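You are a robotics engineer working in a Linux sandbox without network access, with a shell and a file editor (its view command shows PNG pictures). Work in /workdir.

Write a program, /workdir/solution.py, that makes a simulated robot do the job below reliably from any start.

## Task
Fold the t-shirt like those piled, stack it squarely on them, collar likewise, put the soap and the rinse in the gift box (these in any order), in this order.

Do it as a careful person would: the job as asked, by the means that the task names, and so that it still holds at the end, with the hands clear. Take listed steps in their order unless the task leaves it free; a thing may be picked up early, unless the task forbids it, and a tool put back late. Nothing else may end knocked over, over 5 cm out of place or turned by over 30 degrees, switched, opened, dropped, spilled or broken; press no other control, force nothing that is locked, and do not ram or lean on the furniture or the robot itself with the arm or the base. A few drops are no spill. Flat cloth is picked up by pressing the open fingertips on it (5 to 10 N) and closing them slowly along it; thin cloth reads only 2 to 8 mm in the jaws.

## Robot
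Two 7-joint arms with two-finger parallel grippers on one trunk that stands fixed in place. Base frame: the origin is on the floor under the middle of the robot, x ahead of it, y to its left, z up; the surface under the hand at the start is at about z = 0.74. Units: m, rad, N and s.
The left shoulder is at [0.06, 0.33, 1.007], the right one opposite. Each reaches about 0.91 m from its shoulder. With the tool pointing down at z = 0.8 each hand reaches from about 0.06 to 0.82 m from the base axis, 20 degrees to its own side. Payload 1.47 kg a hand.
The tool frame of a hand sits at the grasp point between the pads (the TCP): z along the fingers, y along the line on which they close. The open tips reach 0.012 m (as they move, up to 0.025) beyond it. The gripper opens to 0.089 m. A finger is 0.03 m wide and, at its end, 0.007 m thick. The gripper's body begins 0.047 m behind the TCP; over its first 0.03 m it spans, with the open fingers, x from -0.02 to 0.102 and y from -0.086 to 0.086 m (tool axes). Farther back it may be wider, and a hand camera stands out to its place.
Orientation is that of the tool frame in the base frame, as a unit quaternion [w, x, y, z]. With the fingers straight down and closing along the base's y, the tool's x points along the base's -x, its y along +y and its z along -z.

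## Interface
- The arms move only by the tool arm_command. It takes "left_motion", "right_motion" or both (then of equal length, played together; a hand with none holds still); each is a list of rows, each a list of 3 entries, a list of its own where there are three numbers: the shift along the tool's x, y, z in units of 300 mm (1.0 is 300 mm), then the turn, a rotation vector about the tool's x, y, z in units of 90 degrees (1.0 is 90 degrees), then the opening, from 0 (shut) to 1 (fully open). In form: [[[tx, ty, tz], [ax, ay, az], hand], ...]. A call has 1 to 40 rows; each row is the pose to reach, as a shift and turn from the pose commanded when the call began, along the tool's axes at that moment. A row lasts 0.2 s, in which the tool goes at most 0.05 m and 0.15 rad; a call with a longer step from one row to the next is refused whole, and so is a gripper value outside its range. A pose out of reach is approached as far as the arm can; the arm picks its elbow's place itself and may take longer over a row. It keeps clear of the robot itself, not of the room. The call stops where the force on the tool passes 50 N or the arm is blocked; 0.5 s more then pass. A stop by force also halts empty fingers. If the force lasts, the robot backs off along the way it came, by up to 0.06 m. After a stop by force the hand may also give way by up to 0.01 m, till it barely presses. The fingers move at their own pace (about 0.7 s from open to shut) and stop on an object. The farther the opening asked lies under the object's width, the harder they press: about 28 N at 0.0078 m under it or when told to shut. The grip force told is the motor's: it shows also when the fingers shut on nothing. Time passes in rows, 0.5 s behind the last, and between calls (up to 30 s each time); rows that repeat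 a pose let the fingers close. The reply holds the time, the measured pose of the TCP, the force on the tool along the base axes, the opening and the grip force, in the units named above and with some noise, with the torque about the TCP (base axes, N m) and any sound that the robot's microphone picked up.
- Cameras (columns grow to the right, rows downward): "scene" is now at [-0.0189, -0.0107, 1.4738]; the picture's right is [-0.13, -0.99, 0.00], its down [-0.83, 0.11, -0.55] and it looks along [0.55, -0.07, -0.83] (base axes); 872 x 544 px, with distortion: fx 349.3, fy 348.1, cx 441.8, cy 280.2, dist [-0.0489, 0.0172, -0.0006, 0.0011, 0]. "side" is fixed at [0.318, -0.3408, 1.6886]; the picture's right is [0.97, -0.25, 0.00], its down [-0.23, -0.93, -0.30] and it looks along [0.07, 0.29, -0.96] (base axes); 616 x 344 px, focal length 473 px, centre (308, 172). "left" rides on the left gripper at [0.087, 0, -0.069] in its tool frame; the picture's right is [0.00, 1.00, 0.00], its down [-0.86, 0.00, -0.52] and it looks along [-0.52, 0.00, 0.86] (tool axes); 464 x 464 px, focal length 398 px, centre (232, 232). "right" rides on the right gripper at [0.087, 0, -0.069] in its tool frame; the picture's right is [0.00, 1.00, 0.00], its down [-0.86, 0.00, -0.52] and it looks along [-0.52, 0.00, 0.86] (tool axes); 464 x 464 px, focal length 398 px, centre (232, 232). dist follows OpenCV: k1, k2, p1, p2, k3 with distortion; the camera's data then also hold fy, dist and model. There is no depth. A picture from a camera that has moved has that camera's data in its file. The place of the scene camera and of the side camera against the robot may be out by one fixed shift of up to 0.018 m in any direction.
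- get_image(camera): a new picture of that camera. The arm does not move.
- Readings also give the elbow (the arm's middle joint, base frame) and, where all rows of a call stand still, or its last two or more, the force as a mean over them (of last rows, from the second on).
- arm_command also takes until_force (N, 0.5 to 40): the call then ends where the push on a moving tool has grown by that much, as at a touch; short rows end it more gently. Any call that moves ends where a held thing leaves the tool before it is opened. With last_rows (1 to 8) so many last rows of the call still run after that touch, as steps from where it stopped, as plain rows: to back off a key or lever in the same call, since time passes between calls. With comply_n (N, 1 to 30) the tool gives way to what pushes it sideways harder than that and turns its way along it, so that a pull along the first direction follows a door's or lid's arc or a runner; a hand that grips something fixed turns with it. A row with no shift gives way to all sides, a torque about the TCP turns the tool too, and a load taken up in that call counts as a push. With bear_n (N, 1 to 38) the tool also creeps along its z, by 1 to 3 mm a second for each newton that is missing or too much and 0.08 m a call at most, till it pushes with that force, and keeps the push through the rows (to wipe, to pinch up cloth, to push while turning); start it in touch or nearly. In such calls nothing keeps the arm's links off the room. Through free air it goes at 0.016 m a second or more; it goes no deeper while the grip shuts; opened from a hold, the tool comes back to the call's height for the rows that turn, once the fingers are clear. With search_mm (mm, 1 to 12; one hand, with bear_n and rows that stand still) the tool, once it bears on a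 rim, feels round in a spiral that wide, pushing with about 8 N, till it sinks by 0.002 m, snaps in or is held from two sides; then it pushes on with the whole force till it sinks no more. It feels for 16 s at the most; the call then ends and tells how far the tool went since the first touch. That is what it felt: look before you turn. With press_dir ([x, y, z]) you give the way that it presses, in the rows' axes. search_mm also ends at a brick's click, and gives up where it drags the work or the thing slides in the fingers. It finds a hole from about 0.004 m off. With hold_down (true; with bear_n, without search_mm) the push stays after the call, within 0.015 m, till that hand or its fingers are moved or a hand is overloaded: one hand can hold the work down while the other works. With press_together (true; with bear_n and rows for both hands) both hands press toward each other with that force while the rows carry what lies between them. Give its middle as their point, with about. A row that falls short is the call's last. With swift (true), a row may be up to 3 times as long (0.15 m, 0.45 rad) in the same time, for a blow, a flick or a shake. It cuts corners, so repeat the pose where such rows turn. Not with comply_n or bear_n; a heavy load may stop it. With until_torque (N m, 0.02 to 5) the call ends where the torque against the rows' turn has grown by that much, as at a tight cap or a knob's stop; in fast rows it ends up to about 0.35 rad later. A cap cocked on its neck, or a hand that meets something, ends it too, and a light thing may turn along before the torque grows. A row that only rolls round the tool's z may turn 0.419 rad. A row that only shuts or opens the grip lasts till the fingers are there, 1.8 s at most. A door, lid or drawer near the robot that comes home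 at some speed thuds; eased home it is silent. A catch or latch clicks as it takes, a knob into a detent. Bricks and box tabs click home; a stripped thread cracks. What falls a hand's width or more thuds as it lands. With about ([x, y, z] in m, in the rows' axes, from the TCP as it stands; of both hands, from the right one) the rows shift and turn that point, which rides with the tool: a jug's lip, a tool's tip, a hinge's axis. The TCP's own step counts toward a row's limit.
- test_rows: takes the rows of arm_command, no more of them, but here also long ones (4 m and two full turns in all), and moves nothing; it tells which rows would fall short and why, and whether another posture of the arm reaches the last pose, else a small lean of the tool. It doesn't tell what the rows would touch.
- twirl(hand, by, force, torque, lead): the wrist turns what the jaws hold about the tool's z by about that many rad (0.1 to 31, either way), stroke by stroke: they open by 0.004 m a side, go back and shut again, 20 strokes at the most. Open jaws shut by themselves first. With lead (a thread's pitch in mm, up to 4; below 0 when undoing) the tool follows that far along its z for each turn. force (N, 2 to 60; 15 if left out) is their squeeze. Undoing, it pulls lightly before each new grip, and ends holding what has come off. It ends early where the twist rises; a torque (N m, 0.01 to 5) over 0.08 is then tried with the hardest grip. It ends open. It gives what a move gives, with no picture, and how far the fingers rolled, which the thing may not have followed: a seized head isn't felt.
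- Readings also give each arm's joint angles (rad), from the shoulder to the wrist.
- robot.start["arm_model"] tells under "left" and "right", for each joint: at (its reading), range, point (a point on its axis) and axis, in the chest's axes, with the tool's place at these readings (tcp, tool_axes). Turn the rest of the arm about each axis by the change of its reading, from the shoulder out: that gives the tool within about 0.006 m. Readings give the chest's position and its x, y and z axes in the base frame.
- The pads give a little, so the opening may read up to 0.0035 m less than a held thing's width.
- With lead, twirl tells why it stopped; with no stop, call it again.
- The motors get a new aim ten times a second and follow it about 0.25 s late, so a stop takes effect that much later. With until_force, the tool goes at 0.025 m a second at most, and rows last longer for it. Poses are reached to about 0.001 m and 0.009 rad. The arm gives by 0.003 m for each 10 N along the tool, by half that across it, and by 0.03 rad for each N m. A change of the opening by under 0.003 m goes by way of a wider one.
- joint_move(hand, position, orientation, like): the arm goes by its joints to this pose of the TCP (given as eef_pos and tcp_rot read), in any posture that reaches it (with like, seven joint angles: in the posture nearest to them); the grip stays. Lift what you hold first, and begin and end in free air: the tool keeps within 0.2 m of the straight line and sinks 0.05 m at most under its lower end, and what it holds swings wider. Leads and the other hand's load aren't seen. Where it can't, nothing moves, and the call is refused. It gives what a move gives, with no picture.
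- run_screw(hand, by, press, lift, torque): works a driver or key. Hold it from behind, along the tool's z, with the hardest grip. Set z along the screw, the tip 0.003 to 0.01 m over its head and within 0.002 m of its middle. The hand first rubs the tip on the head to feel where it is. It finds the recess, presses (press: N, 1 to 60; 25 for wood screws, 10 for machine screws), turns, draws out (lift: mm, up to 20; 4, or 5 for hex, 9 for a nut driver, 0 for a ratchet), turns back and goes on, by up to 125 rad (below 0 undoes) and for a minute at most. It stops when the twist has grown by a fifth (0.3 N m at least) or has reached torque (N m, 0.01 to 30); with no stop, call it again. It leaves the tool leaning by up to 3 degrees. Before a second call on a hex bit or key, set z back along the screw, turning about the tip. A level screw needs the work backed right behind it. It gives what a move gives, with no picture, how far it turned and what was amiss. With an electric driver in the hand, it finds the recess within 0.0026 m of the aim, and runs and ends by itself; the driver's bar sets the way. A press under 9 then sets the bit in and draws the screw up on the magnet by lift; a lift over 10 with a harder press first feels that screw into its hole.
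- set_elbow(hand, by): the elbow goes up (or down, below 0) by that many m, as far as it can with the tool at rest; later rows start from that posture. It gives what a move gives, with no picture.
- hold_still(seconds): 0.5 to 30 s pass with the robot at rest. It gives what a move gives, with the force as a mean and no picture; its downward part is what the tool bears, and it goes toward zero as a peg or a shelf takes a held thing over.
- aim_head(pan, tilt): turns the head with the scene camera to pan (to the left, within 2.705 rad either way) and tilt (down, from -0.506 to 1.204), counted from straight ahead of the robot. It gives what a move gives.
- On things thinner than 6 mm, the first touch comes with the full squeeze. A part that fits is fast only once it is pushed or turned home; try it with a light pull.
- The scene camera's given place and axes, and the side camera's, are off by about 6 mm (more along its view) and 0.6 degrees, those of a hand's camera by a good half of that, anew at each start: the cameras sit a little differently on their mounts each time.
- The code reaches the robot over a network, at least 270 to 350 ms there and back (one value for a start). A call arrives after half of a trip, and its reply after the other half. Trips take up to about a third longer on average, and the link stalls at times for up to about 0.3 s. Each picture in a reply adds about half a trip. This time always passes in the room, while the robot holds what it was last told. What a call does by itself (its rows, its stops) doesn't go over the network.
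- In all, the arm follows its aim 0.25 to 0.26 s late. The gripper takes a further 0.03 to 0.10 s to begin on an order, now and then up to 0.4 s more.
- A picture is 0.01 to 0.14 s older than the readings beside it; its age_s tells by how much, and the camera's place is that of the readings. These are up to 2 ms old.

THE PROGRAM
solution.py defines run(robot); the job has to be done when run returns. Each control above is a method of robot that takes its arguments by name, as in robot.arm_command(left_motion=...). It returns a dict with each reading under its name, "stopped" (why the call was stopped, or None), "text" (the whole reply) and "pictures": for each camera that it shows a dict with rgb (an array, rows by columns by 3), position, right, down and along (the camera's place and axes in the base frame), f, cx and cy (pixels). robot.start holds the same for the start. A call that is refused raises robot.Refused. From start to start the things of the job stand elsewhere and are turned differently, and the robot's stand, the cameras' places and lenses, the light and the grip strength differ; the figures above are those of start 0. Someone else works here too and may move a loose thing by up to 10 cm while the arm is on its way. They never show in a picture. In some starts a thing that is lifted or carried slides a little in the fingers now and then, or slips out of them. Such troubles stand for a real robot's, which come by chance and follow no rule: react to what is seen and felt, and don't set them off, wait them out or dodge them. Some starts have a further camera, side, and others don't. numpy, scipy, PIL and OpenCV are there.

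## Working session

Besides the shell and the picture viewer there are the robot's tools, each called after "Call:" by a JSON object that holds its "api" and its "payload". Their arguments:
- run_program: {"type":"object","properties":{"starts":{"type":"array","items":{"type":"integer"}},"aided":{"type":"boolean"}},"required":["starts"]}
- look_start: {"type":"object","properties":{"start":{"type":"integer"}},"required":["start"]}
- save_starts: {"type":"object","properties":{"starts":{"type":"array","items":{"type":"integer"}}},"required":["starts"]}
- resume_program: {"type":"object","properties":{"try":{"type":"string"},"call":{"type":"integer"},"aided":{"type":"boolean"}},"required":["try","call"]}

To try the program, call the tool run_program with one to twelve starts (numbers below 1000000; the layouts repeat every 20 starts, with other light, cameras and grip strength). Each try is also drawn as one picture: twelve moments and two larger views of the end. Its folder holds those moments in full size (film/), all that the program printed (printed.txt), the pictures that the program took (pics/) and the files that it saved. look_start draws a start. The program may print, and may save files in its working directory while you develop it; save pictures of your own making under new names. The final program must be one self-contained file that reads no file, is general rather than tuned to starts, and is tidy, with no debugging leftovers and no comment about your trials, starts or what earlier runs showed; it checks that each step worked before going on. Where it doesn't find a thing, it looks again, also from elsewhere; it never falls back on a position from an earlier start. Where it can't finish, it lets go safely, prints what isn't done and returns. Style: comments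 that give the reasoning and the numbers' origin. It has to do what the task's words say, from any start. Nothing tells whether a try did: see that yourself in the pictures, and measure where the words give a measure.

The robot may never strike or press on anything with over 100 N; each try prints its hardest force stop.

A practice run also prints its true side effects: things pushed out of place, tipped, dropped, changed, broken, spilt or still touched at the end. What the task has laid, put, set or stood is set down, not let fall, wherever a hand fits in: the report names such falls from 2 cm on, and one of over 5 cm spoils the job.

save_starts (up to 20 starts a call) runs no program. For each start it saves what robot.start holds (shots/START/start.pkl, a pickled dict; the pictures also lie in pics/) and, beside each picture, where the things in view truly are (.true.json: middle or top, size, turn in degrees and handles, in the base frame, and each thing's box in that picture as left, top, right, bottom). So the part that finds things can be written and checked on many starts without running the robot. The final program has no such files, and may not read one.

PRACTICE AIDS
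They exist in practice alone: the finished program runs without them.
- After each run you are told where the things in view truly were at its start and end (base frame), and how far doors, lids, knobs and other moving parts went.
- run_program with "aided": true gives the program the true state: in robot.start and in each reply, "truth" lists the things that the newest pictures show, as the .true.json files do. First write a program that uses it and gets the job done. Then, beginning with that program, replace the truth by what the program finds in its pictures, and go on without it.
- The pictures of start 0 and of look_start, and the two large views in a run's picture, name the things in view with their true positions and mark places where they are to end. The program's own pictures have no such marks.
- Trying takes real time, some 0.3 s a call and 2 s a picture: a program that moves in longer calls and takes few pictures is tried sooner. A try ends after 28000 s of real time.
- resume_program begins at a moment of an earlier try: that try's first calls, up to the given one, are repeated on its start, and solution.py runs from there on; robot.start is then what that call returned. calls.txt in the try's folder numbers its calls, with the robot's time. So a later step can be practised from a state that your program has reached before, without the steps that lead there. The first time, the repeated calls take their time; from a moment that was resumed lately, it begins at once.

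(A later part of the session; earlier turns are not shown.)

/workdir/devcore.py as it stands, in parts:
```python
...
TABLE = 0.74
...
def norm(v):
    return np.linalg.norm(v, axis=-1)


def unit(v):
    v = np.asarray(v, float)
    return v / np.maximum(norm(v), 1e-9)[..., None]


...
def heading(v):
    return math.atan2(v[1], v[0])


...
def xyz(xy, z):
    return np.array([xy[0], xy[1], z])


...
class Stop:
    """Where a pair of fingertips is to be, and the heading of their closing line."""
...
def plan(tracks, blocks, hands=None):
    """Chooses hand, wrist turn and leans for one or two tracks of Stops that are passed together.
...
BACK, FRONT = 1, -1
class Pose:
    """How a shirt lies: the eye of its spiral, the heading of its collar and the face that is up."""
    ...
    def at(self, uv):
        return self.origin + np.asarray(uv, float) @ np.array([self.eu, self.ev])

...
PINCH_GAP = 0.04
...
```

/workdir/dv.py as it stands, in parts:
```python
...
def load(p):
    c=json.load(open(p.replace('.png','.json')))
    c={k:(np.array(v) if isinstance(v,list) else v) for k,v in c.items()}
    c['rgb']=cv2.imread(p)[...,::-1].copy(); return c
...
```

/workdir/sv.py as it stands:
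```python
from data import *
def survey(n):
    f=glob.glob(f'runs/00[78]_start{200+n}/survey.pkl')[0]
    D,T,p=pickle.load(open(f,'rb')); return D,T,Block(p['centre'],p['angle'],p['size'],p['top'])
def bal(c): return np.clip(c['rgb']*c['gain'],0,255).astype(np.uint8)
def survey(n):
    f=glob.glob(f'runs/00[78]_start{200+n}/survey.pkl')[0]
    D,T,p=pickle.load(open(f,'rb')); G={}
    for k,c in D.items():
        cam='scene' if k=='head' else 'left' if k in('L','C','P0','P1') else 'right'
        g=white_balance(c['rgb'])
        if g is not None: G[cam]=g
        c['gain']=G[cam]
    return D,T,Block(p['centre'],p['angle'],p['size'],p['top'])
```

View /workdir/v/a.png

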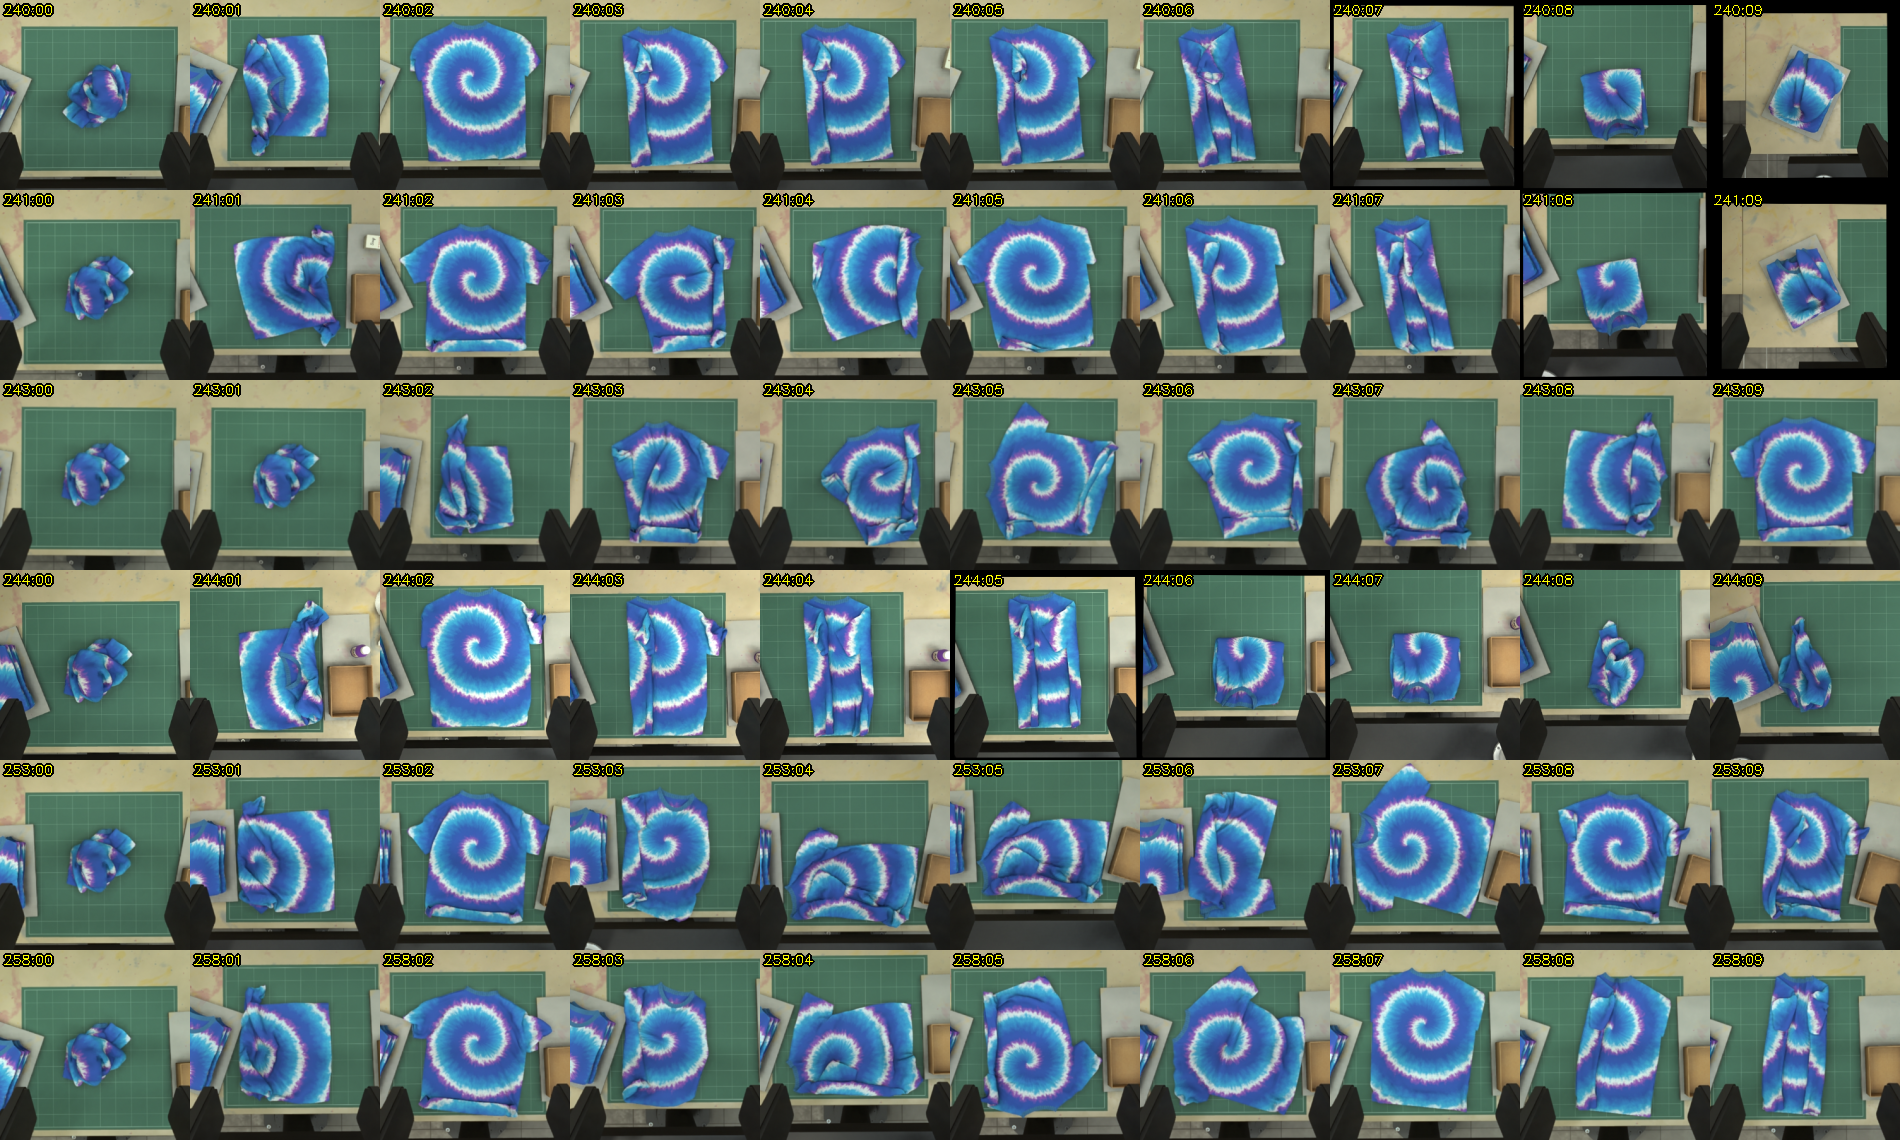

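```bash
cd /workdir; cat > t2.py <<'E'
from fake import *
import devcore
devcore.log=lambda *a:None
def tracks_for(edges,ends,closings=None):
    inset, tracks = 0.014, []
    for i,(edge, end) in enumerate(zip(edges, ends)):
        way, reach = unit(end - edge), norm(end - edge)
        c=heading(way)+(closings[i] if closings else 0)
        start, finish = edge + inset * way, end - 0.016 * way
        track = [Stop(xyz(start, TABLE + 0.002), c, pinch=True, gap=PINCH_GAP)]
        for angle in np.linspace(0, math.pi, 6)[1:]:
            s = ((1 - math.cos(angle)) / 2 + angle / math.pi) / 2
            height = 0.004 + 0.008 * s + 0.78 * math.sin(angle) * max(reach / 2 - inset, 0.015)
            track.append(Stop(xyz(start + s * (finish - start), TABLE + height), c))
        tracks.append(track)
    return tracks
for xh in (0.68,0.72,0.76,0.80):
  for yc in (-0.11,0,0.12):
    out=[]
    for side in (-1,1):
        pose=Pose((xh-0.274,yc),math.pi,BACK)
        for vh,cl in ((-0.25,None),(-0.25,(0,math.pi/2)),(-0.2,None)):
            rims=[(side*0.162,vh),(side*0.22,0.06)]
            c,w,h=plan(tracks_for([pose.at(r) for r in rims],[pose.at((side*0.21-u,v)) for u,v in rims],cl),[])
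            out.append(f'{c:6.1f}{h[0][0]}')
        out.append('|')
    print(xh,yc,' '.join(out))
print('far')
for xh in (0.235,0.285,0.335):
  for yc in (-0.11,0,0.12):
    out=[]
    for side in (-1,1):
        pose=Pose((xh+0.274,yc),0,BACK)
        rims=[(side*0.162,-0.25),(side*0.22,0.06)]
        c,w,h=plan(tracks_for([pose.at(r) for r in rims],[pose.at((side*0.21-u,v)) for u,v in rims]),[])
        out.append(f'{c:6.1f}{h[0][0]}')
    print(xh,yc,' '.join(out))
E
python t2.py; python - <<'E'
import json
for n in (11,14,0,2):
    T=json.load(open(f'/workdir/shots/{n}/pics/000_scene.true.json'))
    T=T if isinstance(T,list) else T.get('things',T)
    for t in T: print(n,{k:t[k] for k in t if k in('name','centre','size','turn','middle')})
E
```

```text
0.68 -0.11    0.4r    0.8r    0.4r |    0.1r    0.1r    0.1r |
0.68 0    0.3r    0.4r    0.3r |    0.3l    0.4l    0.3l |
0.68 0.12    0.1l    0.1l    0.1l |    0.6l    0.8l    0.6l |
0.72 -0.11    0.9r    1.4r    0.9r |    0.5r    0.5r    0.2r |
0.72 0    1.0r    0.9r    0.7r |    1.0l    0.9l    0.7l |
0.72 0.12    0.5l    0.5l    0.2l |    1.2l    1.6l    1.2l |
0.76 -0.11    2.0r    2.4r    1.6r |    1.6r    1.5l    0.4r |
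0.76 0    2.0r    1.4r    1.3r |    2.0l    1.4l    1.3l |
0.76 0.12    1.3l    1.3l    0.4l |    2.6l    2.5l    2.4l |
0.8 -0.11    5.9r    4.3r    4.8r |    4.3r    3.4l    1.2r |
0.8 0    5.8r    2.3r    2.3r |    5.8l    2.3l    2.3l |
0.8 0.12    3.0l    3.0l    1.2l |    9.3l    4.7l    8.4l |
far
0.235 -0.11    0.1l    0.1l
0.235 0    0.1r    0.1l
0.235 0.12    0.1r    0.1r
0.285 -0.11    0.1r    0.1l
0.285 0    0.1r    0.1l
0.285 0.12    0.1r    0.1r
0.335 -0.11    0.2r    0.2l
0.335 0    0.1r    0.1l
0.335 0.12    0.2r    0.2l
11 {'name': 'tie-dyed t-shirt', 'centre': [0.461, 0.084, 0.772]}
11 {'name': 'soap', 'centre': [0.471, -0.241, 0.761], 'size': [0.04, 0.062, 0.024]}
11 {'name': 'gift box', 'size': [0.119, 0.144]}
11 {'name': 'rinse', 'centre': [0.705, -0.3, 0.776], 'size': [0.036, 0.036, 0.073]}
11 {'name': 'gift board', 'centre': [0.403, -0.243, 0.744], 'size': [0.15, 0.33, 0.009]}
11 {'name': 'gift box', 'centre': [0.476, -0.122, 0.763], 'size': [0.125, 0.15, 0.035]}
11 {'name': 'folded stock shirt', 'centre': [0.401, 0.429, 0.801], 'size': [0.189, 0.229, 0.021]}
11 {'name': 'folded stock shirt', 'centre': [0.399, 0.424, 0.78], 'size': [0.189, 0.229, 0.021]}
11 {'name': 'bandana', 'centre': [0.586, -0.41, 0.765]}
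11 {'name': 'folded stock shirt', 'centre': [0.408, 0.424, 0.759], 'size': [0.189, 0.229, 0.021]}
11 {'name': 'market board', 'centre': [0.405, 0.427, 0.744], 'size': [0.235, 0.29, 0.009]}
14 {'name': 'tie-dyed t-shirt', 'centre': [0.555, -0.084, 0.772]}
14 {'name': 'soap', 'centre': [0.682, -0.353, 0.761], 'size': [0.04, 0.062, 0.024]}
14 {'name': 'gift box', 'size': [0.119, 0.144]}
14 {'name': 'rinse', 'centre': [0.65, -0.227, 0.776], 'size': [0.036, 0.036, 0.073]}
14 {'name': 'folded stock shirt', 'centre': [0.522, 0.219, 0.801], 'size': [0.189, 0.229, 0.021]}
14 {'name': 'folded stock shirt', 'centre': [0.52, 0.213, 0.78], 'size': [0.189, 0.229, 0.021]}
14 {'name': 'folded stock shirt', 'centre': [0.53, 0.211, 0.759], 'size': [0.189, 0.229, 0.021]}
14 {'name': 'market board', 'centre': [0.526, 0.217, 0.744], 'size': [0.235, 0.29, 0.009]}
14 {'name': 'gift box', 'centre': [0.524, -0.321, 0.766], 'size': [0.125, 0.15, 0.035]}
14 {'name': 'gift board', 'centre': [0.518, -0.383, 0.744], 'size': [0.15, 0.33, 0.009]}
0 {'name': 'tie-dyed t-shirt', 'centre': [0.455, 0.016, 0.772]}
0 {'name': 'soap', 'centre': [0.541, -0.335, 0.761], 'size': [0.04, 0.062, 0.024]}
0 {'name': 'gift box', 'size': [0.119, 0.144]}
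0 {'name': 'rinse', 'centre': [0.579, -0.168, 0.758], 'size': [0.036, 0.036, 0.073]}
0 {'name': 'bandana', 'centre': [0.586, -0.46, 0.765]}
0 {'name': 'gift board', 'centre': [0.418, -0.297, 0.744], 'size': [0.15, 0.33, 0.009]}
0 {'name': 'folded stock shirt', 'centre': [0.422, 0.398, 0.801], 'size': [0.189, 0.229, 0.021]}
0 {'name': 'gift box', 'centre': [0.348, -0.293, 0.766], 'size': [0.125, 0.15, 0.035]}
0 {'name': 'folded stock shirt', 'centre': [0.419, 0.393, 0.78], 'size': [0.189, 0.229, 0.021]}
0 {'name': 'folded stock shirt', 'centre': [0.428, 0.397, 0.759], 'size': [0.189, 0.229, 0.021]}
0 {'name': 'market board', 'centre': [0.426, 0.395, 0.744], 'size': [0.235, 0.29, 0.009]}
2 {'name': 'tie-dyed t-shirt', 'centre': [0.555, -0.084, 0.772]}
2 {'name': 'soap', 'centre': [0.631, -0.292, 0.758], 'size': [0.04, 0.062, 0.024]}
2 {'name': 'gift box', 'size': [0.119, 0.144]}
2 {'name': 'rinse', 'centre': [0.665, -0.432, 0.785], 'size': [0.036, 0.036, 0.073]}
2 {'name': 'folded stock shirt', 'centre': [0.525, 0.205, 0.801], 'size': [0.189, 0.229, 0.021]}
2 {'name': 'folded stock shirt', 'centre': [0.524, 0.199, 0.78], 'size': [0.189, 0.229, 0.021]}
2 {'name': 'folded stock shirt', 'centre': [0.536, 0.206, 0.759], 'size': [0.189, 0.229, 0.021]}
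2 {'name': 'market board', 'centre': [0.529, 0.204, 0.744], 'size': [0.235, 0.29, 0.009]}
2 {'name': 'gift box', 'centre': [0.43, -0.394, 0.766], 'size': [0.125, 0.15, 0.035]}
2 {'name': 'gift board', 'centre': [0.5, -0.392, 0.744], 'size': [0.15, 0.33, 0.009]}
```

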